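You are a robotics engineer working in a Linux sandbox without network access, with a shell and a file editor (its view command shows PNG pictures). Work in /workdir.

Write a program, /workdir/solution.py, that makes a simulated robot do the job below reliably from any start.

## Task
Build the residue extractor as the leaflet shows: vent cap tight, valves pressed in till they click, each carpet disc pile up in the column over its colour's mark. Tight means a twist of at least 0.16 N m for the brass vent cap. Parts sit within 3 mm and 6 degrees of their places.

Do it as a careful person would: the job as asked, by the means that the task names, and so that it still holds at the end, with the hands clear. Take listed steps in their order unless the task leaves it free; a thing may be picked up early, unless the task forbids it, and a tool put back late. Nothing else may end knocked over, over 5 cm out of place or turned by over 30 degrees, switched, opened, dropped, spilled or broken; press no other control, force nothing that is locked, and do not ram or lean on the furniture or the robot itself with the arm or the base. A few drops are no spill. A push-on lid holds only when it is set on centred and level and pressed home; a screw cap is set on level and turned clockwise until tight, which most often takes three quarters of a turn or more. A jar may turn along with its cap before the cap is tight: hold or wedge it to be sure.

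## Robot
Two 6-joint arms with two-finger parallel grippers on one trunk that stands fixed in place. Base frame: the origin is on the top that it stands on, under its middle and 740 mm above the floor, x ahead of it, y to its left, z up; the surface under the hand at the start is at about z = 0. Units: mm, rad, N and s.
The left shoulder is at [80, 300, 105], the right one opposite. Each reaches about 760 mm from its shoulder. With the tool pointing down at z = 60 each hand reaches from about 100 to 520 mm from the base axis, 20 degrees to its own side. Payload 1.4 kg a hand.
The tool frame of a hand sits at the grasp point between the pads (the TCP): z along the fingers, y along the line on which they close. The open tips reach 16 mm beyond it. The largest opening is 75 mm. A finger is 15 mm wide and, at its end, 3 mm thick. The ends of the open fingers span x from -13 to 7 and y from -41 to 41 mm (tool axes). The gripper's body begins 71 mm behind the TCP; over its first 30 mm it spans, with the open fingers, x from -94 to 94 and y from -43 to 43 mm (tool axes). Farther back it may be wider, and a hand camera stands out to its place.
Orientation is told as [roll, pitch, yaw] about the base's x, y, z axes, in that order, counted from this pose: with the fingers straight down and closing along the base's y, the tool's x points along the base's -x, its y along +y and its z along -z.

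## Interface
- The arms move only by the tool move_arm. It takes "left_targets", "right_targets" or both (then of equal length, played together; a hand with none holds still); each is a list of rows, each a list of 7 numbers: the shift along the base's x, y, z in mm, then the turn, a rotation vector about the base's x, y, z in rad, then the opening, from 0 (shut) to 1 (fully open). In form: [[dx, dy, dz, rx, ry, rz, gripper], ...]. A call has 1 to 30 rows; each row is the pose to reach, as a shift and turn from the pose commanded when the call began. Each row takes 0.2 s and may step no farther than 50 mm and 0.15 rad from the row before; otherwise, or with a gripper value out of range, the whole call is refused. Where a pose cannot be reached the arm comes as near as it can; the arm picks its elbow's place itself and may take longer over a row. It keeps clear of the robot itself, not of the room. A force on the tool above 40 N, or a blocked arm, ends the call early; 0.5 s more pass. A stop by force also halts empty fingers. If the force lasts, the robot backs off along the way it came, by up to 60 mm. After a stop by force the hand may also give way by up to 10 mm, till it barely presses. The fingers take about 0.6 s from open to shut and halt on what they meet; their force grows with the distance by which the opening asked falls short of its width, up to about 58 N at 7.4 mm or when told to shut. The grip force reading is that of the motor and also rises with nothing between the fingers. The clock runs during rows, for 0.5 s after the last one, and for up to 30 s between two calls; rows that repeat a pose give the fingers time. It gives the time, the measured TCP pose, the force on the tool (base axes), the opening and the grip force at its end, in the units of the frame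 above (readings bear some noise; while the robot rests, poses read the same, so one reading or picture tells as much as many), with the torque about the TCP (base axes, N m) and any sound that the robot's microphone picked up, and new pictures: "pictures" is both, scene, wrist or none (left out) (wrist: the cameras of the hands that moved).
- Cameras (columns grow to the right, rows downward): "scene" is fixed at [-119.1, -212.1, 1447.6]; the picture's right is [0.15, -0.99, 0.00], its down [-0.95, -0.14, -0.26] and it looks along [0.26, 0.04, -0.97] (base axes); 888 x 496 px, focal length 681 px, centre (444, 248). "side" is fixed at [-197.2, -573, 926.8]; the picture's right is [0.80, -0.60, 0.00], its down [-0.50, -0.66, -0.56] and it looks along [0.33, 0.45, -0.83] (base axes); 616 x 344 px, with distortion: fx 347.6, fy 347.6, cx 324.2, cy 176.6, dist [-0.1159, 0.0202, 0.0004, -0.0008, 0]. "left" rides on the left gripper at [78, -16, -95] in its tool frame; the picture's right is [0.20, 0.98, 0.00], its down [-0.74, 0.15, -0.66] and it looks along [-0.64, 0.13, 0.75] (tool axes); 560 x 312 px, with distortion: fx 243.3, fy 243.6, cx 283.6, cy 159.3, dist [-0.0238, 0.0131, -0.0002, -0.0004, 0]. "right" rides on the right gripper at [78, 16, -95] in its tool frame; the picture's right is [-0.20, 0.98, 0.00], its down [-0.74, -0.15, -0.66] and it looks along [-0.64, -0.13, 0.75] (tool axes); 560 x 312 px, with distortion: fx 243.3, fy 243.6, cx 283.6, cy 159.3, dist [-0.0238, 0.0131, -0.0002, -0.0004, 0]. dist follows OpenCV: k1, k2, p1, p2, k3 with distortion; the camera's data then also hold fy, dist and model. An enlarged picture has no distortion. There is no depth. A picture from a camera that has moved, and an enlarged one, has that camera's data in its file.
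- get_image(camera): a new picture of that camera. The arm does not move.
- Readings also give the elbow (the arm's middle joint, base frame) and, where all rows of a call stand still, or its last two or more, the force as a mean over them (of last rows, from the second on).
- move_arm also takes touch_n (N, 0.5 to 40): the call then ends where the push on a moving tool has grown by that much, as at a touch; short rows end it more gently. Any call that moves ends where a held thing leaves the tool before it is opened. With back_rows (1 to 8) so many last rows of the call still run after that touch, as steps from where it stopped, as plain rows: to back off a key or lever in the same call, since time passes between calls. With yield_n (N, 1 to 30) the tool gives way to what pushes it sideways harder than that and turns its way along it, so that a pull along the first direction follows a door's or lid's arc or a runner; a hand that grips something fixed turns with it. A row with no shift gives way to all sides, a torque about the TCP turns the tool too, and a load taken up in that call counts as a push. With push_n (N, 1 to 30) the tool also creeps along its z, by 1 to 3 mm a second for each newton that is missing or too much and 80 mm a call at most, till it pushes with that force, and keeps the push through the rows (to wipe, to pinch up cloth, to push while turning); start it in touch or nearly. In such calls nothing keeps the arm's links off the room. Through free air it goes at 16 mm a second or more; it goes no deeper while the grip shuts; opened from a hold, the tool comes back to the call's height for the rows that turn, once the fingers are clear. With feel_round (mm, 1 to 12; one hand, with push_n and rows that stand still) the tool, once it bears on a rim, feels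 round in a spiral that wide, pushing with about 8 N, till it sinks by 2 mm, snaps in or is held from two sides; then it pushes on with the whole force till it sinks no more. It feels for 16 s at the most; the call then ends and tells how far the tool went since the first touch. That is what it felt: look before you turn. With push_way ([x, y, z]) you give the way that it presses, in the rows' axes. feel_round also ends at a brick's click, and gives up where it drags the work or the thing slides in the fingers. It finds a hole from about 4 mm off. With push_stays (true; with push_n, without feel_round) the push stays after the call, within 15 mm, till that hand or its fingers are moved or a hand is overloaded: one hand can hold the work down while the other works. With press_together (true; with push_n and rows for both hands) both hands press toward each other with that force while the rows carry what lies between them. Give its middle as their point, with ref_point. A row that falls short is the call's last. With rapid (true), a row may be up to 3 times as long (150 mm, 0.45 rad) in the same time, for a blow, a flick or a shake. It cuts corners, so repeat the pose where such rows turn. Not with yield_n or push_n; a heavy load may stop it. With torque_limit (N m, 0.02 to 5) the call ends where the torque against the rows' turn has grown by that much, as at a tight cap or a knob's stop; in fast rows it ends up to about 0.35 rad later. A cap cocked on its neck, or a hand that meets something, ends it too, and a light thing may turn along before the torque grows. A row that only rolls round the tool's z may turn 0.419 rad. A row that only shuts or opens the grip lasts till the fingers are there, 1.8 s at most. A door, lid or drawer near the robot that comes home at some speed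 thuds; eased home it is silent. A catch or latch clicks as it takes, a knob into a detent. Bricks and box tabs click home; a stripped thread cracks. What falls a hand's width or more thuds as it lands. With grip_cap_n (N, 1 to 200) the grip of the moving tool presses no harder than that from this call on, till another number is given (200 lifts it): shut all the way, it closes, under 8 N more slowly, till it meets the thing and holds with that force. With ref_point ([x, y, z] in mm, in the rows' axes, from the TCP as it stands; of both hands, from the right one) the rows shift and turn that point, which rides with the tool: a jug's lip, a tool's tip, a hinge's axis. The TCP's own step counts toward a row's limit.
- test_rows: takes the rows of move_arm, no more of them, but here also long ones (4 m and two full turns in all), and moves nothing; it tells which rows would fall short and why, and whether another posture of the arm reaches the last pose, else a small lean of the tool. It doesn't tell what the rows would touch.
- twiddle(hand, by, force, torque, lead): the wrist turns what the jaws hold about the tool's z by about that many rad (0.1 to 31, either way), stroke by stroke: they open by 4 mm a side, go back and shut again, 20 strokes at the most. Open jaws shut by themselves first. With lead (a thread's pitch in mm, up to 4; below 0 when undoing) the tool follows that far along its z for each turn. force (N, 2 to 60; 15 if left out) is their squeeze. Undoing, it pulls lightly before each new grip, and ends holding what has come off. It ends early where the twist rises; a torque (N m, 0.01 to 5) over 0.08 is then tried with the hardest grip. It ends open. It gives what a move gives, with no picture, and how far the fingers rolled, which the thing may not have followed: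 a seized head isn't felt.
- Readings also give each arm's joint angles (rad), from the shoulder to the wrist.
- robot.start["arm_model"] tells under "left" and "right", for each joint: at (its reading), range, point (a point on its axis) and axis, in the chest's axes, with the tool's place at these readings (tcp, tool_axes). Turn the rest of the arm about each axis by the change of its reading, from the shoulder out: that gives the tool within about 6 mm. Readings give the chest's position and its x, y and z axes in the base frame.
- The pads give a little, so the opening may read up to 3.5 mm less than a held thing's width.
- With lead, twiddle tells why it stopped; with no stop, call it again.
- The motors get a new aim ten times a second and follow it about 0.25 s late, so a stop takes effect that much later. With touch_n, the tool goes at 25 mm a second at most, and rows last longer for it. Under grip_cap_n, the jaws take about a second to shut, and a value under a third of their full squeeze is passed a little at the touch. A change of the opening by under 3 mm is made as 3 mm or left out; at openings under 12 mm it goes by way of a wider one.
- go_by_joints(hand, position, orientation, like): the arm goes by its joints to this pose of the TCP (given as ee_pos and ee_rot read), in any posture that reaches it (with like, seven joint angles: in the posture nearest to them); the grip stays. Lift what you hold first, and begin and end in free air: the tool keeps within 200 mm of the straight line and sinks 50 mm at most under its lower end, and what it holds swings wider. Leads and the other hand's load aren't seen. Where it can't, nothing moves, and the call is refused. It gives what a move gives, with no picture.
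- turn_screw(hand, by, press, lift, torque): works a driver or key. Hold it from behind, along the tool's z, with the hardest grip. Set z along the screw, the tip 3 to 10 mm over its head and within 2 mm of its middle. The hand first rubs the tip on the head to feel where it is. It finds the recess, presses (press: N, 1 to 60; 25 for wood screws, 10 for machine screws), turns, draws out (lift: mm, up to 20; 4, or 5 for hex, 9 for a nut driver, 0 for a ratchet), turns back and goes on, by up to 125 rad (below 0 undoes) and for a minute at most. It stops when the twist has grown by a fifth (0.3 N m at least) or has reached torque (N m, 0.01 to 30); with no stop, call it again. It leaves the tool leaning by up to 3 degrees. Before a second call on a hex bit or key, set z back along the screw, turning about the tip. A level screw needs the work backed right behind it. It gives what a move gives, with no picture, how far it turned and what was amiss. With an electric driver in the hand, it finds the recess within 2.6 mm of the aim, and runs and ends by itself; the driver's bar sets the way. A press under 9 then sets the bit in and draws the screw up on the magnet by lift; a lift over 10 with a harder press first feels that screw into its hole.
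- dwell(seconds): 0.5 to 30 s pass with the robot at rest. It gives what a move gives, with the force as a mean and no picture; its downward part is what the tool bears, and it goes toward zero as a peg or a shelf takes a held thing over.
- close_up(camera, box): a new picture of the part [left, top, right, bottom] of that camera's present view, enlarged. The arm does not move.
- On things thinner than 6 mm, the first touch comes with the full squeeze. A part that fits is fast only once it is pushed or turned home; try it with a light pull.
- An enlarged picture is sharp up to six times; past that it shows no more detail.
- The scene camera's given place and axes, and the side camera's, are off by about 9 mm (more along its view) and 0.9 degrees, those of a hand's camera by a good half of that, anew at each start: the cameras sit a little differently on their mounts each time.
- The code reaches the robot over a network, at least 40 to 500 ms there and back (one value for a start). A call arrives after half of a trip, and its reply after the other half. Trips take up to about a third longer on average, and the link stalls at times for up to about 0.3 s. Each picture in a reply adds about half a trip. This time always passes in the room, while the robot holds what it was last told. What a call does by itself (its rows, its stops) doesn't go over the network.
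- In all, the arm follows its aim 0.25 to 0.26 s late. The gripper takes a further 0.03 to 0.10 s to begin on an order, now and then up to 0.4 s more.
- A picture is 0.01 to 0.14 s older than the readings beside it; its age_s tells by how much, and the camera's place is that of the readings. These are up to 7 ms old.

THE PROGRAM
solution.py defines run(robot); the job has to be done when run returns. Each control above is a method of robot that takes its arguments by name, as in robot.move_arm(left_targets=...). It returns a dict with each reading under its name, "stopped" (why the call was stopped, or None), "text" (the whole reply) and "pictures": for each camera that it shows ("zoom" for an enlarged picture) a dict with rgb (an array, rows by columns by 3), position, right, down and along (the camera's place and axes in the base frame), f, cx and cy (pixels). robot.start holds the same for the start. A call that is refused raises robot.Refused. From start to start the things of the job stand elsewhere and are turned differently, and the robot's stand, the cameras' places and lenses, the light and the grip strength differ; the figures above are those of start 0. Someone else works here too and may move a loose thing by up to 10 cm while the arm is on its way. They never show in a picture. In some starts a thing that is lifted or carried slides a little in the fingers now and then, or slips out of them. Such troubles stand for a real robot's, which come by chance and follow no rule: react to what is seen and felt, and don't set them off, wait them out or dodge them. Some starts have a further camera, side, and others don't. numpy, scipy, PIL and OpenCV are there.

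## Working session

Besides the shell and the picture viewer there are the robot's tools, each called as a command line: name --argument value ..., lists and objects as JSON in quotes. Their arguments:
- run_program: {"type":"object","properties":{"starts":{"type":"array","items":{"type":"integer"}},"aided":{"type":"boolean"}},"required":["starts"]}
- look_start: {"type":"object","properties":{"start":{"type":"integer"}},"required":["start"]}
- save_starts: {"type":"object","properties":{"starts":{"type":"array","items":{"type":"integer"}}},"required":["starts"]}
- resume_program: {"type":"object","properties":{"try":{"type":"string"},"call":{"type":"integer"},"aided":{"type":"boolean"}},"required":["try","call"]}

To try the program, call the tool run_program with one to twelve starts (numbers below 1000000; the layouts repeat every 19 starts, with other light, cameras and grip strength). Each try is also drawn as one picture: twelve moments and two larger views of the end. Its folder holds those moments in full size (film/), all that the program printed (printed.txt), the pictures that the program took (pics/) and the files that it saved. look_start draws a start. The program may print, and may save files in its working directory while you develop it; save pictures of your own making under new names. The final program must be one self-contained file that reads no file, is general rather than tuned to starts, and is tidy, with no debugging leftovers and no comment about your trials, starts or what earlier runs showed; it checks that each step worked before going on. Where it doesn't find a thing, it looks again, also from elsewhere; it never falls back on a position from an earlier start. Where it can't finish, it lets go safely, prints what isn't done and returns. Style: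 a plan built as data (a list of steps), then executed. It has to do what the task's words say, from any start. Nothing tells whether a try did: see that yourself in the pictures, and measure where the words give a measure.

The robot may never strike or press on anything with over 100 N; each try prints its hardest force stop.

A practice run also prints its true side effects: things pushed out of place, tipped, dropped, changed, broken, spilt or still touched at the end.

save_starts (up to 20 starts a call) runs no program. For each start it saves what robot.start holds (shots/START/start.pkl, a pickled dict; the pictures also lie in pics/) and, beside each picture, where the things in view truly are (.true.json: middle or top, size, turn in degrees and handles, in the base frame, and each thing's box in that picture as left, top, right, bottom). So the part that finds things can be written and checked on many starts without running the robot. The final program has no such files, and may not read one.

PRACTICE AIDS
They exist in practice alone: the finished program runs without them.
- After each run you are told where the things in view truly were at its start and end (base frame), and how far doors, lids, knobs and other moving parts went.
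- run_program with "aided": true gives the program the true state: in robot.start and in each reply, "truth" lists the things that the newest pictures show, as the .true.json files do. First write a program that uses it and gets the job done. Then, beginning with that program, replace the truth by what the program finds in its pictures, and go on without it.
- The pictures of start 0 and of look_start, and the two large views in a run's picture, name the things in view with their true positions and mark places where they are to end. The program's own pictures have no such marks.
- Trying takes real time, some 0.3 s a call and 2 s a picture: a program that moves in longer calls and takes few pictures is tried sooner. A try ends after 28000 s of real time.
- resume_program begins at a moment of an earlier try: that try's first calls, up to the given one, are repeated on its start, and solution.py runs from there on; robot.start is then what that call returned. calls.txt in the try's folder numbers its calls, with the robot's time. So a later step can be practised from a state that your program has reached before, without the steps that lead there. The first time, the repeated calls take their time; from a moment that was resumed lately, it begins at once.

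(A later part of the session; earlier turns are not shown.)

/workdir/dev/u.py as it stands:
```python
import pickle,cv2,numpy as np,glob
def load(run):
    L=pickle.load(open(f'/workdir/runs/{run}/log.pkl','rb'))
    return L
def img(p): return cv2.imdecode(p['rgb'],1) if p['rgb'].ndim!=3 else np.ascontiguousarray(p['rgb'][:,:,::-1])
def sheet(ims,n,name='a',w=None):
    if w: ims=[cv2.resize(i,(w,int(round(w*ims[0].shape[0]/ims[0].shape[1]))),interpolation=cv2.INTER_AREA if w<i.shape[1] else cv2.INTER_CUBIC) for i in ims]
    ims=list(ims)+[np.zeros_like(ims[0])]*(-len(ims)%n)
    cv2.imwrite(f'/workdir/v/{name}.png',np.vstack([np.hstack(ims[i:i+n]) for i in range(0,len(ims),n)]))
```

View /workdir/v/a.png

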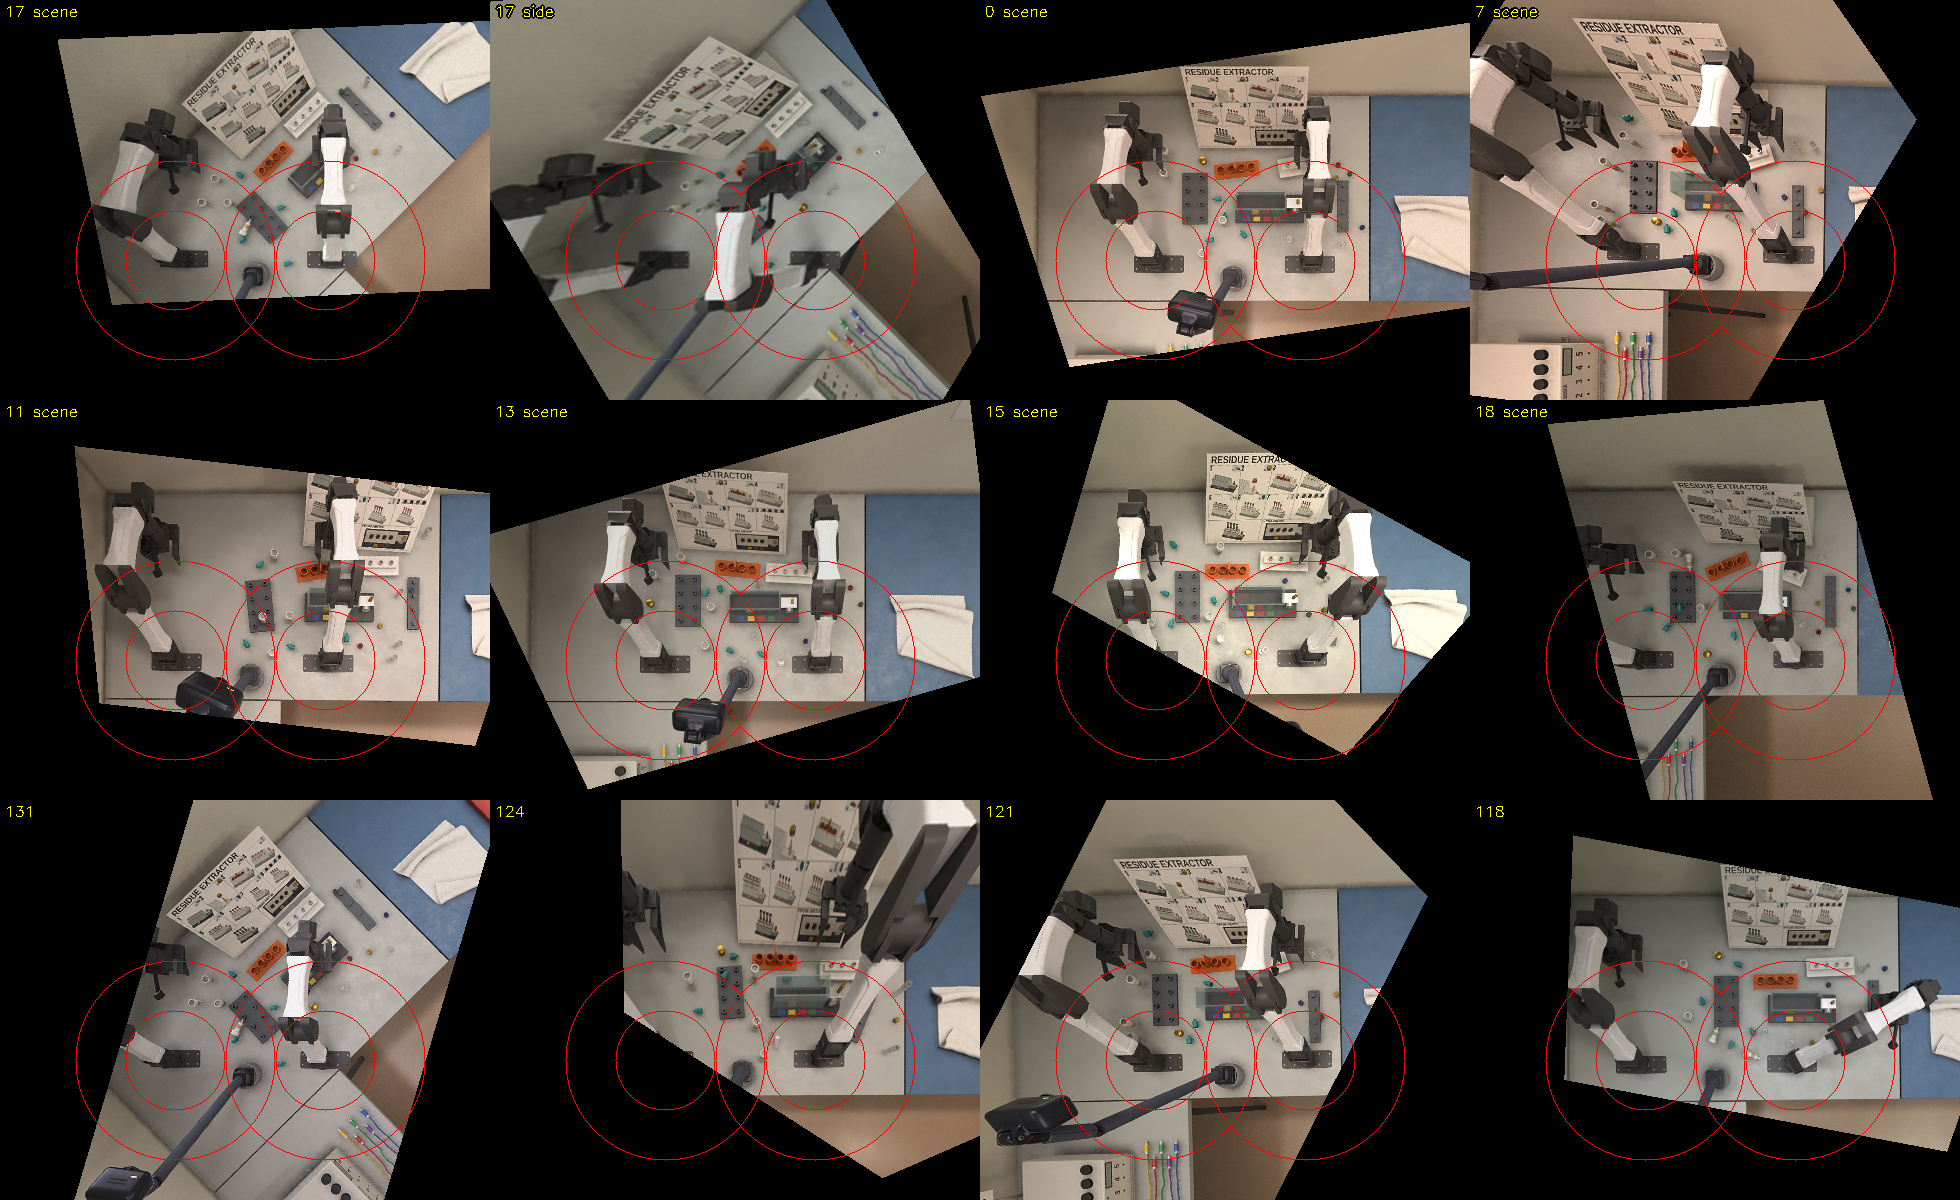

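```bash
cd /workdir/runs; sed -n '/face left/,$p' 016_start114/out.txt | head -22 | cut -c1-170; echo; grep -E "fit" 016_start118/out.txt | head -20| cut -c1-170; echo; head -40 016_start124/out.txt | grep -v "head pan"| cut -c1-200; cd ../dev; cat > sh.py <<'E'
import sys,cv2,glob
from u import sheet
n=int(sys.argv[1]); ims=[]
for a in sys.argv[2:]:
    if '_' in a: run=glob.glob(f'/workdir/runs/{a}*')[0]; continue
    f=glob.glob(f'{run}/dbg/{int(a):04d}.jpg') or glob.glob(f'{run}/pics/{int(a):03d}_*.png'); ims.append(cv2.resize(cv2.imread(f[0]),(728,406)))
sheet(ims,n,'a',w=min(728,1800//n))
E
python sh.py 2 016_start114 36 41 016_start118 51 55 016_start124 5 29
```

```text
[35 58s]   face left [ 280.89 -141.98   43.37] <function> -> True
[35 58s]   inspect left
[36 58s]       fit left lid m 0.51 w 0.41 n 217 sur 0 f 243 [ 5.5  6.7  0.7  0.3 -0.5  0.6]
[36 58s]       fit left base m 0.32 w 0.27 n 392 sur 7 f 243 [ 2.9 -1.8 -3.5 -0.7 -0.2 -0.3]
[36 58s]       fit left rack m 0.34 w 0.44 n 331 sur 39 f 243 [-7.   6.4 -3.2 -1.   1.2  0.2]
[36 58s]       fit left foot m 0.78 w 0.66 n 50 sur 0 f 243 [-1.3  0.2  1.   0.1  0.1  0.2]
[36 58s]       fit left leaflet m 0.53 w 0.62 n 273 sur 30 f 243 [ 3.4  0.3 -5.5 -0.4  0.4  0.1]
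[36 58s]       fit left strip m 0.12 w 0.04 n 65 sur 1 f 243 [-0.2  0.1  0.8 -0.1  0.1 -0. ]
[37 58s]       fit left base m 0.23 w 0.25 n 560 sur 27 f 364 [ 2.4 -1.3 -2.7 -0.2 -0.5 -0.1]
[37 58s]   confirm left vial@[161,-218,28]
[38 58s]       fit left vial m 0.35 w 0.42 n 302 sur 24 f 876 [-2.9  0.8 -1.4  0.1 -0.   0. ]
[38 58s]   examine left [ 158.32 -216.8    27.78]
[39 58s]     sightings vial0.41@[158,-216] vial0.40@[158,-214] vial0.33@[157,-230]
[39 58s]   confirm left vial@[134,-425,28]
[40 58s]       fit left vial m 0.23 w 0.30 n 277 sur 24 f 1331 [ 1.2 -0.6 -2.6 -0.2  0.5  0.3]
[40 58s]   examine left [ 134.08 -425.06   28.  ]
[41 58s]     sightings vial0.37@[136,-418] vial0.37@[136,-423] vial0.36@[136,-424] vial0.35@[136,-416] vial0.35@[154,-426] vial0.34@[154,-426]
[41 58s] Traceback (most recent call last):
  File "solution.py", line 5, in run
    try: s.survey()
         ~~~~~~~~^^
  File "/workdir/dev/S.py", line 1793, in survey

[41 73s]       fit scene lid m 0.72 w 0.66 n 252 sur 0 f 630 [-0.1 -0.   0.4 -0.1 -0.  -0. ]
[41 73s]       fit scene plate m 0.59 w 0.53 n 215 sur 0 f 630 [-0.3 -0.1  0.4  0.1 -0.  -0. ]
[41 73s]       fit scene base m 0.60 w 0.55 n 231 sur 1 f 630 [-0.1  0.   0.8 -0.   0.   0. ]
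[41 73s]       fit scene leaflet m 0.72 w 0.72 n 332 sur 4 f 630 [ 0.8 -0.4 -1.6  0.1  0.   0. ]
[51 86s]       fit left lid m 0.44 w 0.37 n 204 sur 5 f 243 [ 3.2 -6.2 24.2 -3.8  1.2  1.6]
[51 86s]       fit left rack m 0.42 w 0.52 n 360 sur 30 f 243 [-3.6  4.9 -3.6 -1.2  0.3 -0.3]
[51 86s]       fit left base m 0.35 w 0.35 n 336 sur 3 f 243 [ 0.5  0.1  0.8  0.1  0.5 -0. ]
[51 86s]       fit left leaflet m 0.69 w 0.67 n 238 sur 3 f 243 [ 1.2  0.3 -2.8 -0.2  0.7  0. ]
[52 86s]       fit left base m 0.31 w 0.32 n 483 sur 9 f 372 [ 0.7 -0.5 -1.   0.3  0.   0. ]
[53 86s]       fit left strip m 0.05 w 0.03 n 451 sur 0 f 554 [-0.1  0.2  0.1 -0.   0.   0.1]
[54 86s]       fit left disc m 0.06 w 0.04 n 135 sur 0 f 1348 [ 0.3  0.  -0.3  0.  -0.2 -0. ]

[4 10s]   sweep scene <(3156,)>
[5 10s]       fit scene foot m 0.91 w 0.84 n 21 sur 1 f 375 [  4.7 -11.3   5.5  -0.6  -0.2  -0. ]
[5 10s]     sightings leaflet0.80@[592,-207] leaflet0.79@[594,-207] leaflet0.77@[594,-207] leaflet0.74@[595,-207] leaflet0.74@[594,-207] leaflet0.72@[594,-207]
[6 10s]     sightings disc0.55@[463,-566] disc0.46@[459,-562]
[10 10s]     sightings column0.72@[370,-54] column0.72@[370,-54] column0.72@[370,-54] column0.72@[370,-54] cap0.45@[449,-51] cap0.42@[449,-48]
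[12 10s]     sightings vial0.50@[91,-569] vial0.43@[90,-567] vial0.39@[97,-586] vial0.39@[96,-585] vial0.37@[97,-587]
[14 10s]     sightings column0.77@[184,-59] vial0.34@[193,-60] vial0.33@[192,-60]
[15 10s]     sightings column0.73@[184,-59]
[16 10s]     sightings column0.72@[68,-87] vial0.46@[137,-113] vial0.46@[137,-113] vial0.37@[72,-88] column0.37@[132,-112] column0.37@[132,-112]
[18 10s]     sightings column0.69@[68,-87] vial0.46@[137,-113] vial0.45@[72,-89] vial0.37@[127,-138] vial0.37@[127,-138]
[22 62s]   sweep scene <(3156,)>
[23 62s]       fit scene rack m 0.58 w 0.49 n 220 sur 0 f 375 [ 0.1  0.  -0.1 -0.  -0.   0. ]
[23 62s]       fit scene base m 0.54 w 0.47 n 439 sur 1 f 375 [ 0.5 -0.1 -0.4 -0.1 -0.1  0.1]
[23 62s]       fit scene lid m 0.60 w 0.52 n 101 sur 1 f 375 [-0.1 -0.3  0.3 -0.1  0.   0. ]
[23 62s]       fit scene leaflet m 0.72 w 0.70 n 213 sur 1 f 375 [-0.3 -0.2  0.2  0.1  0.   0.2]
[23 62s]       fit scene foot m 0.95 w 0.89 n 24 sur 2 f 375 [ 4.1 -7.3  0.  -0.  -0.   0.1]
[23 62s]     sightings strip0.54@[226,-473]
[24 62s]     sightings disc0.67@[262,-446]
[25 62s]     sightings disc0.67@[264,-448]
[28 75s]   face left [ 283.1  -246.22   43.33] <function> -> True
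[28 75s]   inspect left
[29 75s]       fit left lid m 0.45 w 0.41 n 221 sur 6 f 243 [ 6.7  7.5 24.7 -2.9  0.1  2.2]
[29 75s]       fit left base m 0.27 w 0.24 n 365 sur 10 f 243 [ 3.1 -4.6 -6.6 -0.2 -2.   0.1]
[29 75s]       fit left rack m 0.50 w 0.50 n 376 sur 12 f 243 [-4.3  3.9 -2.  -0.3  0.2  0.7]
[29 75s]       fit left strip m 0.18 w 0.03 n 93 sur 14 f 243 [ 1.2  0.  -5.8 -0.1 -1.6 -0.2]
[29 75s]       fit left leaflet m 0.62 w 0.62 n 221 sur 8 f 243 [-1.3 -0.8  2.7 -0.  -1.1 -0.3]
[30 75s]       fit left base m 0.30 w 0.20 n 377 sur 5 f 349 [-0.8 -0.1 -0.1  0.1  0.1  0. ]
[30 75s] Traceback (most recent call last):
  File "solution.py", line 5, in run
    try: s.survey()
         ~~~~~~~~^^
  File "/workdir/dev/S.py", line 1793, in survey
```

View /workdir/v/a.png

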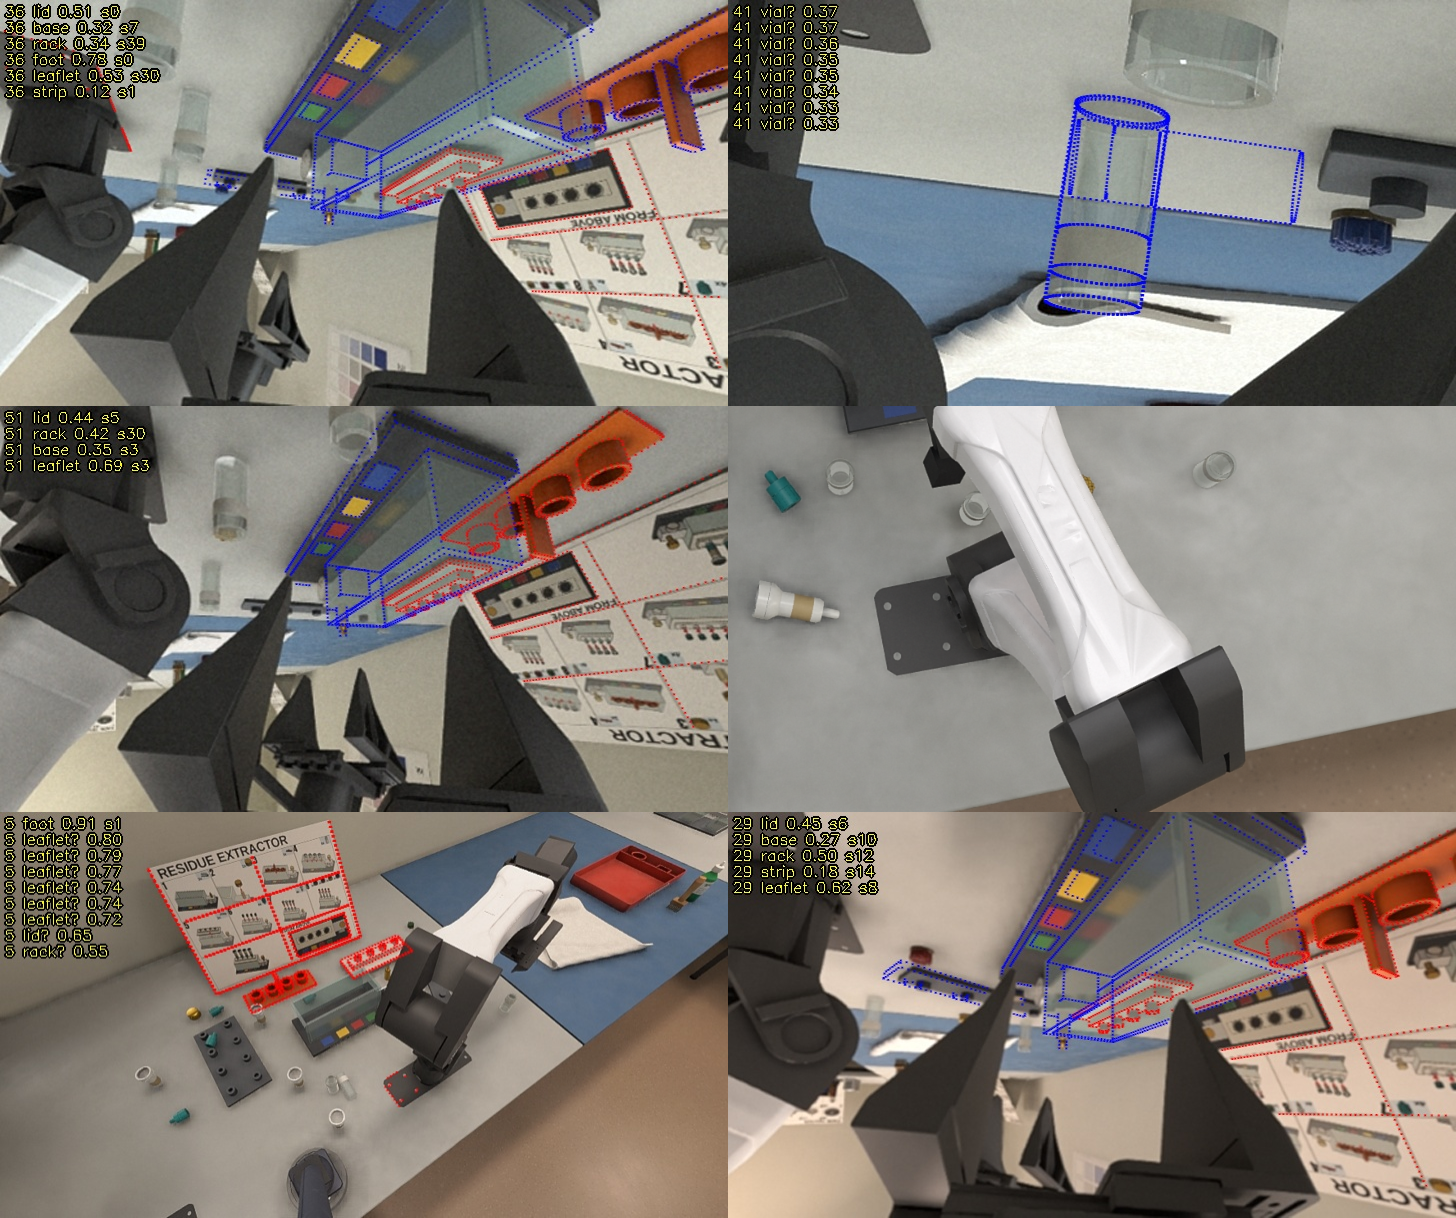

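```bash
cd /workdir/src; wc -l *.py; cat p1_geometry.py p2_shapes.py p3_parts.py
```

```text
  214 p10_scout.py
  164 p1_geometry.py
  182 p2_shapes.py
  127 p3_parts.py
  366 p4_vision.py
   84 p5_body.py
  115 p6_search.py
  178 p7_hand.py
  219 p8_planner.py
  158 p9_cell.py
 1807 total
"""Builds the residue extractor with two soft-jointed arms.

Every part has a wire-and-solid model. Fitting those models to the edges in
the pictures feeds one Kalman filter, which holds the poses of the parts, of
the cameras and the errors of the joint readings. The job is a list of steps;
for each of them a grasp and a path are searched in that picture of the table,
and the hand camera steers the last millimetres and checks the outcome.
Lengths are in mm, angles in rad, poses are 4 x 4 matrices in the base frame.
"""
import itertools
import math
from dataclasses import dataclass, replace
from functools import cached_property, lru_cache
from types import SimpleNamespace

import cv2
import numpy as np
from scipy.linalg import eigh
from scipy.spatial import ConvexHull
from scipy.spatial.transform import Rotation

norm = np.linalg.norm
UP = np.array([0.0, 0.0, 1.0])


# ---------------------------------------------------------------- geometry

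def frame(place=(0, 0, 0), axes=None):
    pose = np.eye(4)
    pose[:3, 3] = place
    if axes is not None:
        pose[:3, :3] = axes
    return pose


def turn(axis, angle):
    """The pose that turns about x, y or z (axis 0, 1 or 2)."""
    pose, i, j = np.eye(4), (axis + 1) % 3, (axis + 2) % 3
    pose[i, i] = pose[j, j] = math.cos(angle)
    pose[j, i] = math.sin(angle)
    pose[i, j] = -pose[j, i]
    return pose


def inverse(pose):
    return frame(-pose[:3, :3].T @ pose[:3, 3], pose[:3, :3].T)


def carry(pose, points):
    return np.asarray(points, float) @ pose[:3, :3].T + pose[:3, 3]


def shifted(pose, offset):
    return frame(offset) @ pose


def unit(vector):
    return np.asarray(vector, float) / (norm(vector) + 1e-12)


def rotation(vector):
    return cv2.Rodrigues(np.array(vector, float))[0]


def rotation_vector(axes):
    return Rotation.from_matrix(axes).as_rotvec()


def swing(start, end):
    """The smallest rotation that takes one direction to another."""
    axis = np.cross(start, end)
    angle = math.atan2(norm(axis), np.dot(start, end))
    if norm(axis) < 1e-9:
        axis = np.cross(start, [0.6, 0.8, 0.01])
    return rotation(unit(axis) * angle)


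def angle_between(a, b):
    return math.atan2(norm(np.cross(a, b)), np.dot(a, b))


def nudged(pose, twist, pivot):
    """The pose turned by twist[3:] about the pivot and shifted by twist[:3]."""
    axes = rotation(twist[3:])
    return frame(pivot + twist[:3] - axes @ pivot, axes) @ pose


def twist_between(start, end, pivot):
    """The twist about the pivot that nudges one pose into the other."""
    move = end @ inverse(start)
    return np.r_[carry(move, pivot) - pivot, rotation_vector(move[:3, :3])]


def cross_matrix(v):
    return np.array([[0, -v[2], v[1]], [v[2], 0, -v[0]], [-v[1], v[0], 0]])


def spaced(start, end, step):
    """Evenly spaced points after start, up to and including end."""
    start, end = np.asarray(start, float), np.asarray(end, float)
    count = max(1, math.ceil(np.max(np.abs(end - start) / step)))
    return start + (end - start) * np.arange(1, count + 1)[:, None] / count


# -------------------------------------------------------------- kinematics

SIDES = {"left": 1, "right": -1}
FINGERS_DOWN = np.diag([-1.0, 1.0, -1.0])
JOINT_AXES = (2, 1, 1, 1, 0, 2)
LINKS = ((20, 0, 0), (0, 0, 264), (-60, 0, 245), (0, 0, 74), (0, 0, 0), (44, 0, 166.3))
JOINT_LOW = np.array([-2.583, -1.535, 0.035, -1.535, -1.535, -2.059])
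JOINT_HIGH = np.array([2.583, 2.059, 3.054, 1.535, 1.535, 2.059])


def arm_root(side):
    return np.array([60.0, 300.0 * side, 105.0])


def joint_frames(side, joints):
    """The frame after each of the six joints, then that of the tool."""
    pose, frames = frame(arm_root(side)), []
    for axis, angle, link in zip(JOINT_AXES, joints, LINKS):
        pose = pose @ turn(axis, angle)
        frames.append(pose)
        pose = pose @ frame(link)
    return frames + [pose]


def tool_pose(side, joints):
    return joint_frames(side, joints)[-1]


def joint_twists(side, joints, point):
    """How a point on the tool shifts and turns with each joint (6 x 6)."""
    frames = np.array(joint_frames(side, joints)[:6])
    axes = frames[range(6), :3, JOINT_AXES]
    return np.c_[np.cross(axes, point - frames[:, :3, 3]), axes].T


def solve_joints(side, poses):
    """Joint angles for one tool pose or an array of them; NaN out of reach."""
    axes = poses[..., :3, :3]
    wrist = poses[..., :3, 3] - axes @ LINKS[5] - arm_root(side)
    swivel = np.arctan2(wrist[..., 1], wrist[..., 0])
    cos, sin = np.cos(swivel)[..., None], np.sin(swivel)[..., None]
    ahead = cos * axes[..., 0, :] + sin * axes[..., 1, :]
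    across = cos * axes[..., 1, :] - sin * axes[..., 0, :]
    pitch = (np.arctan2(ahead[..., 2], axes[..., 2, 2]) + 0.5) % (2 * np.pi) - 0.5
    out = np.hypot(wrist[..., 0], wrist[..., 1]) - LINKS[0][0] - LINKS[3][2] * np.sin(pitch)
    high = wrist[..., 2] - LINKS[3][2] * np.cos(pitch)
    upper, fore = LINKS[1][2], norm(LINKS[2])
    with np.errstate(invalid="ignore"):
        bend = np.arccos((out ** 2 + high ** 2 - upper ** 2 - fore ** 2) / (2 * upper * fore))
    shoulder = np.arctan2(out, high) - np.arctan2(fore * np.sin(bend), upper + fore * np.cos(bend))
    elbow = bend - math.atan2(LINKS[2][0], LINKS[2][2])
    return np.stack([swivel, shoulder, elbow, pitch - shoulder - elbow,
                     -np.arcsin(np.clip(across[..., 2], -1, 1)),
                     np.arctan2(across[..., 0], across[..., 1])], axis=-1)


def joint_room(joints):
    """How far the joints are from their nearest stop; negative beyond it."""
    room = np.minimum(joints - JOINT_LOW, JOINT_HIGH - joints).min(axis=-1)
    return np.nan_to_num(room, nan=-1.0)
# ------------------------------------------------------------------ shapes

FACES = 18
EDGE_STEP = 0.4


def carry_balls(pose, balls):
    return np.c_[carry(pose, balls[:, :3]), balls[:, 3]]


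class Solids:
    """Convex solids, each as its faces' planes and a ball around it."""

    def __init__(self, planes, balls, opaque):
        self.planes, self.balls, self.opaque = planes, balls, opaque

    @staticmethod
    def hull(corners, opaque=True):
        corners = np.asarray(corners, float)
        normals = np.unique(ConvexHull(corners).equations[:, :3].round(4) + 0.0, axis=0)
        bevels = [unit(a + b) for a, b in itertools.combinations(normals, 2) if abs(a @ b) < 0.8]
        normals = np.vstack([normals, *bevels])[:FACES]
        planes = np.c_[normals, -(corners @ normals.T).max(0)]
        middle = (corners.min(0) + corners.max(0)) / 2
        ball = np.r_[middle, norm(corners - middle, axis=1).max()]
        return Solids(np.resize(planes, (1, FACES, 4)), ball[None], np.array([opaque]))

    @staticmethod
    def join(groups):
        empty = Solids(np.zeros((0, FACES, 4)), np.zeros((0, 4)), np.zeros(0, bool))
        fields = [(g.planes, g.balls, g.opaque) for g in [empty, *groups]]
        return Solids(*map(np.concatenate, zip(*fields)))

    def pick(self, mask):
        return Solids(self.planes[mask], self.balls[mask], self.opaque[mask])

    def moved(self, pose):
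        return Solids(self.planes @ inverse(pose), carry_balls(pose, self.balls), self.opaque)

    def grown(self, by):
        return Solids(self.planes - [0, 0, 0, by], self.balls + [0, 0, 0, by], self.opaque)

    def heights(self, points):
        """The height of each point over each face: faces x solids x points."""
        planes = self.planes.transpose(1, 0, 2).reshape(-1, 4).astype(np.float32)
        heights = planes[:, :3] @ points.T.astype(np.float32) + planes[:, 3:]
        return heights.reshape(FACES, -1, len(points))

    def clearance(self, balls, limit=40.0):
        """The least distance from a cluster of balls to the solids, up to a limit."""
        low = (balls[:, :3] - balls[:, 3:]).min(0)
        high = (balls[:, :3] + balls[:, 3:]).max(0)
        centres = self.balls[:, :3]
        near = norm(centres - np.clip(centres, low, high), axis=1) < self.balls[:, 3] + limit
        if not near.any():
            return limit
        return min(limit, float((self.pick(near).heights(balls[:, :3]).max(0) - balls[:, 3]).min()))

    def hide(self, points, eye):
        """Which of the points the opaque solids hide from the eye."""
        if not len(points):
            return np.zeros(0, bool)
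        middle = points.mean(0)
        reach, sight = norm(points - middle, axis=1).max(), eye - middle
        along = np.clip((self.balls[:, :3] - middle) @ sight / (sight @ sight), 0, 1)
        apart = norm(self.balls[:, :3] - middle - along[:, None] * sight, axis=1)
        near = self.pick(self.opaque & (apart < self.balls[:, 3] + reach * (1 - along)))
        if not len(near.balls):
            return np.zeros(len(points), bool)
        start = near.heights(points)
        fall = start - near.heights(eye[None]) + np.float32(1e-7)
        crossing = start / fall
        enter = np.where(fall > 0, crossing, 0).max(0)
        leave = np.where(fall < 0, crossing, 1).min(0)
        return (np.maximum(enter, 0) < np.minimum(leave, 1)).any(0)


NOTHING = Solids.join([])


class Shape:
    """A rigid thing: the edges and colours that show in pictures, and its solid bulk."""

    def __init__(self):
        self.curves, self.flanks, self.pieces, self.patches = [], [], [], []

    def line(self, *corners):
        for start, end in zip(corners, corners[1:]):
            points = spaced(start, end, EDGE_STEP)
            way = np.broadcast_to(unit(np.subtract(end, start)), points.shape)
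            self.curves.append(np.c_[points - way * EDGE_STEP / 2, way])
        return self

    def rectangle(self, xs, ys, z):
        return self.line(*[(xs[i], ys[j], z) for i, j in ((0, 0), (1, 0), (1, 1), (0, 1), (0, 0))])

    def rings(self, *rings, at=(0, 0)):
        for radius, z in rings:
            angle = np.arange(0, 2 * np.pi, EDGE_STEP / radius)
            cos, sin, zero = np.cos(angle), np.sin(angle), 0 * angle
            self.curves.append(np.c_[at[0] + radius * cos, at[1] + radius * sin, z + zero,
                                     -sin, cos, zero])
        return self

    def bulk(self, corners, opaque=True):
        self.pieces.append(Solids.hull(corners, opaque))
        return self

    def box(self, xs, ys, zs, opaque=True):
        return self.bulk(list(itertools.product(xs, ys, zs)), opaque)

    def frame_of_box(self, xs, ys, zs):
        for x, y in itertools.product(xs, ys):
            self.line((x, y, zs[0]), (x, y, zs[1]))
        return self.rectangle(xs, ys, zs[0]).rectangle(xs, ys, zs[1])

    def block(self, xs, ys, zs):
        return self.frame_of_box(xs, ys, zs).box(xs, ys, zs)

    def turned(self, *profile, at=(0, 0), opaque=True):
        """A body of revolution about z; the profile lists (radius, z) upwards."""
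        angle = np.arange(16) * np.pi / 8
        for low, high in zip(profile, profile[1:]):
            if high[1] > low[1]:
                self.flanks.append((*at, *low, *high))
                self.bulk([(at[0] + r * math.cos(a), at[1] + r * math.sin(a), z)
                           for r, z in (low, high) for a in angle], opaque)
        return self

    def round_patch(self, tints, *rings, facing=0):
        """A coloured band of rings (radius, z) that faces up (1), down (-1) or outward."""
        ways = [np.array([math.cos(a), math.sin(a), 0]) for a in np.arange(0, 2 * np.pi, 0.25)]
        spots = [np.r_[way * r + UP * z, UP * facing if facing else way] for r, z in rings for way in ways]
        self.patches.append((np.array(spots), tints))
        return self

    def flat_patch(self, tints, xs, ys, z, plane=np.eye(4)):
        points = carry(plane, [(x, y, z) for x in np.linspace(*xs, 7) for y in np.linspace(*ys, 5)])
        self.patches.append((np.c_[points, np.tile(plane[:3, 2], (len(points), 1))], tints))
        return self

    @cached_property
    def solids(self):
        return Solids.join(self.pieces)

    @cached_property
    def wires(self):
        return np.vstack(self.curves)

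    @cached_property
    def balls(self):
        """Points spread over the outside, for keeping clear when it is carried."""
        points = np.vstack([self.edges(np.array(eye), 2.0)[0] for eye in ((1e4, 0, 0), (0, 1e4, 0))])
        cells = np.unique(np.floor(points / (3 + self.radius / 12)), axis=0, return_index=True)[1]
        return np.c_[points[cells], np.full(len(cells), 0.5)]

    @cached_property
    def middle(self):
        return (self.wires[:, :3].min(0) + self.wires[:, :3].max(0)) / 2

    @cached_property
    def radius(self):
        return norm(self.wires[:, :3] - self.middle, axis=1).max()

    def edges(self, eye, step):
        """Points and directions of the wires and of the outline as seen from the eye."""
        found = [self.wires[::max(1, round(step / EDGE_STEP))]]
        for x, y, r0, z0, r1, z1 in self.flanks:
            reach = r0 + (r1 - r0) * (eye[2] - z0) / (z1 - z0)
            cos = reach / (math.hypot(eye[0] - x, eye[1] - y) + 1e-9)
            if abs(cos) > 0.98:
                continue
            count = max(2, round((z1 - z0) / max(step, EDGE_STEP)))
            along = (np.arange(count)[:, None] + 0.5) / count
            for sign in (-1, 1):
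                angle = math.atan2(eye[1] - y, eye[0] - x) + sign * math.acos(cos)
                out = np.array([math.cos(angle), math.sin(angle), 0])
                way = out * (r1 - r0) + UP * (z1 - z0)
                points = (x, y, z0) + out * r0 + along * way
                found.append(np.c_[points, np.broadcast_to(unit(way), points.shape)])
        found = np.vstack(found)
        return found[:, :3], found[:, 3:]
# ------------------------------------------------------------------- parts
# A part's frame lies in the middle of its underside, z up as it is installed.

STATIONS = (-60, -20, 20, 60)
DECK = 14.5
TANK_RIM = 86.7
STUB = (140.0, 0.0, 91.4)
RACK_FLOOR, RACK_RIM = 3.2, 24.8
LID_LIP, PORT_TOP = 8.0, 41.0
VALVE_SPIGOT, VALVE_TOP = 11.0, 34.0
CUP_FLOOR, CUP_RIM = 56.0, 66.5

TINTS = {"blue": (0.58, 0.66, 1), "yellow": (1, 0.81, 0.38), "red": (1, 0.48, 0.46), "green": (0.75, 1, 0.71),
         "teal": (0.4, 0.98, 1), "tan": (1, 0.86, 0.65), "orange": (1, 0.46, 0.2), "grey": (1, 1, 1)}
PILES = ("blue", "yellow", "red", "green")
NEUTRAL = ("white", "grey", "dark")


def base_shape():
    shape = Shape().block((-104.6, 165), (-67.3, 43.3), (0, DECK))
    shape.block((96.2, 158), (-19.4, 19.4), (DECK, 49.2)).box((105, 150), (-38, -19), (DECK, 56))
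    shape.frame_of_box((-96, 96), (-37, 37), (DECK, TANK_RIM))
    shape.rectangle((-90, 90), (-31, 31), TANK_RIM)
    for sign in (-1, 1):
        shape.box((-96, 96), (31 * sign, 37 * sign), (DECK, TANK_RIM), opaque=False)
        shape.box((90 * sign, 96 * sign), (-37, 37), (DECK, TANK_RIM), opaque=False)
    for x in STATIONS:
        shape.rectangle((x - 13.1, x + 13.1), (-62.1, -43.9), DECK)
        shape.flat_patch(tuple(TINTS) + NEUTRAL, (x - 9, x + 9), (-59, -48), DECK)
    shape.flat_patch(("dark", "grey"), (85, 160), (-64, -46), DECK)
    return shape.turned((6.6, 49.2), (6.6, 80), (3.8, 80), (3.8, STUB[2]), at=STUB[:2])


def rack_shape():
    shape = Shape().block((-88.9, 88.9), (-29.8, 29.8), (0, RACK_FLOOR))
    shape.block((-2.8, 2.8), (-13.4, 13.4), (RACK_FLOOR, 61.7))
    for x in STATIONS:
        shape.turned((14.7, RACK_FLOOR), (14.7, RACK_RIM), at=(x, 0))
        shape.rings((14.7, RACK_FLOOR), (14.7, RACK_RIM), (11.4, RACK_RIM), at=(x, 0))
    return shape.flat_patch(("orange", "red"), (-82, 82), (-24, 24), RACK_FLOOR)


def lid_shape():
    shape = Shape().block((-95.9, 95.9), (-36.9, 36.9), (LID_LIP, 13.5))
    shape.block((-83.4, 83.4), (-13.8, 13.8), (13.5, 27.7)).box((-89, 89), (-30, 30), (0, LID_LIP))
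    for x in STATIONS:
        shape.turned((7.7, 27.7), (7.7, PORT_TOP), at=(x, 0))
        shape.rings((7.7, 27.7), (7.7, PORT_TOP - 0.3), (5.3, PORT_TOP), at=(x, 0))
    return shape.flat_patch(("white",), (-90, 90), (-31, 31), 13.5)


def valve_shape():
    shape = Shape().turned((3.9, 1.5), (3.9, VALVE_SPIGOT), (9.4, VALVE_SPIGOT), (9.5, VALVE_TOP))
    shape.round_patch(("teal",), (9.5, 15), (9.5, 22), (9.5, 29))
    shape.round_patch(("teal",), (7, VALVE_TOP), facing=1).round_patch(("teal",), (7, VALVE_SPIGOT), facing=-1)
    return shape.rings((2.6, 0), (9.4, VALVE_SPIGOT), (9.6, 19), (9.5, VALVE_TOP), (4.5, VALVE_TOP))


def column_shape():
    shape = Shape().turned((3.4, 1), (3.4, 13), (9.5, 19), (9.5, 47.4), (14.4, 54.6), (14.4, CUP_RIM))
    shape.round_patch(("tan",), (9.5, 26), (9.5, 33)).round_patch(NEUTRAL, (14.4, 59), (14.4, 63))
    shape.round_patch(("white", "grey"), (12.8, CUP_RIM), facing=1)
    return shape.rings((2.5, 0), (9.5, 21.3), (9.5, 37.2), (14.4, 57), (14.4, CUP_RIM - 0.4),
                       (11.1, CUP_RIM))


def vial_shape():
    shape = Shape().turned((11, 0), (11, 36.4), opaque=False).turned((11, 36.4), (11, 47.5))
    shape.turned((11, 47.5), (11, 56), opaque=False)
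    shape.round_patch(NEUTRAL, (11, 12), (11, 24), (11, 42)).round_patch(NEUTRAL, (4, 56), (8, 56), facing=1)
    return shape.rings((11, 0), (11, 36.4), (11, 47.5), (11, 56))


def disc_shape():
    shape = Shape().turned((10.45, 0), (10.45, 2.5), (9.6, 2.5), (9.6, 12.5))
    shape.round_patch(PILES, (3, 12.5), (6.5, 12.5), facing=1)
    shape.round_patch(PILES + ("tan", "dark"), (9.6, 6), (9.6, 9.5))
    shape.round_patch(("tan",), (3, 0), (7, 0), facing=-1)
    return shape.rings((10.45, 0), (10.45, 2.5), (9.4, 12.6))


def cap_shape():
    shape = Shape().turned((13.7, 0), (13.6, 16.6))
    brass = ("yellow", "tan", "orange")
    shape.round_patch(brass, (6, 16.6), (11, 16.6), facing=1).round_patch(brass, (13.7, 4), (13.7, 10))
    shape.round_patch(brass, (9, 0), (12, 0), facing=-1)
    return shape.rings((13.7, 0), (13.7, 12.9), (13.5, 16.6))


def plate_shape():
    shape = Shape().block((-102.2, 102.2), (-49.8, 49.8), (0, 7.5))
    for at in itertools.product((-81, -27, 27, 81), (-28.2, 28.2)):
        shape.turned((8.8, 7.5), (8.8, 19.2), at=at).rings((8.8, 19), (4.4, 19.2), at=at)
    return shape.flat_patch(("dark",), (-95, 95), (-12, 12), 7.5)


def strip_shape():
    shape = Shape().block((-107.5, 107.5), (-23.5, 23.5), (0, 7.5))
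    for x in (-84.7, -28.2, 28.2, 84.7):
        shape.turned((8.5, 7.5), (8.5, 14), at=(x, 0)).rings((8.5, 14), at=(x, 0))
    return shape.flat_patch(("dark", "grey"), (-100, 100), (-17, 17), 7.5)


def leaflet_shape():
    """A board that leans back from its lower edge, with all that may be behind it."""
    board, shape = turn(1, -np.pi / 3), Shape()
    for corners in ([(300, 214), (0, 214), (0, -214), (300, -214)], [(96, 203), (96, -203)], [(7, 0), (272, 0)],
                    [(184, 203), (184, -203)], [(11, -17), (11, -184), (80, -184), (80, -17), (11, -17)]):
        shape.line(*carry(board, [(v, u, 0) for v, u in corners]))
    shape.flat_patch(("white", "grey", "tan"), (15, 85), (150, 195), 0, board)
    shape.flat_patch(("dark",), (14, 34), (-178, -150), 0, board)
    return shape.bulk([(x, y, z) for x, z in ((1, 0), (153, 264), (165, 264), (165, 0)) for y in (-215, 215)])


def foot_shape():
    shape = Shape().box((-35, 35), (-100, 100), (0, 2)).line((35, -92, 1), (35, 92, 1))
    for sign in (-1, 1):
        shape.line((-28, 100 * sign, 1), (27, 100 * sign, 1))
    for at in itertools.product((-20, 20), (-90, -50, 50, 90)):
        shape.rings((2.8, 2), at=at)
    return shape


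SHAPES = {"base": base_shape(), "rack": rack_shape(), "lid": lid_shape(), "valve": valve_shape(),
          "column": column_shape(), "vial": vial_shape(), "disc": disc_shape(), "cap": cap_shape(),
          "plate": plate_shape(), "strip": strip_shape(), "leaflet": leaflet_shape(),
          "foot": foot_shape()}
```

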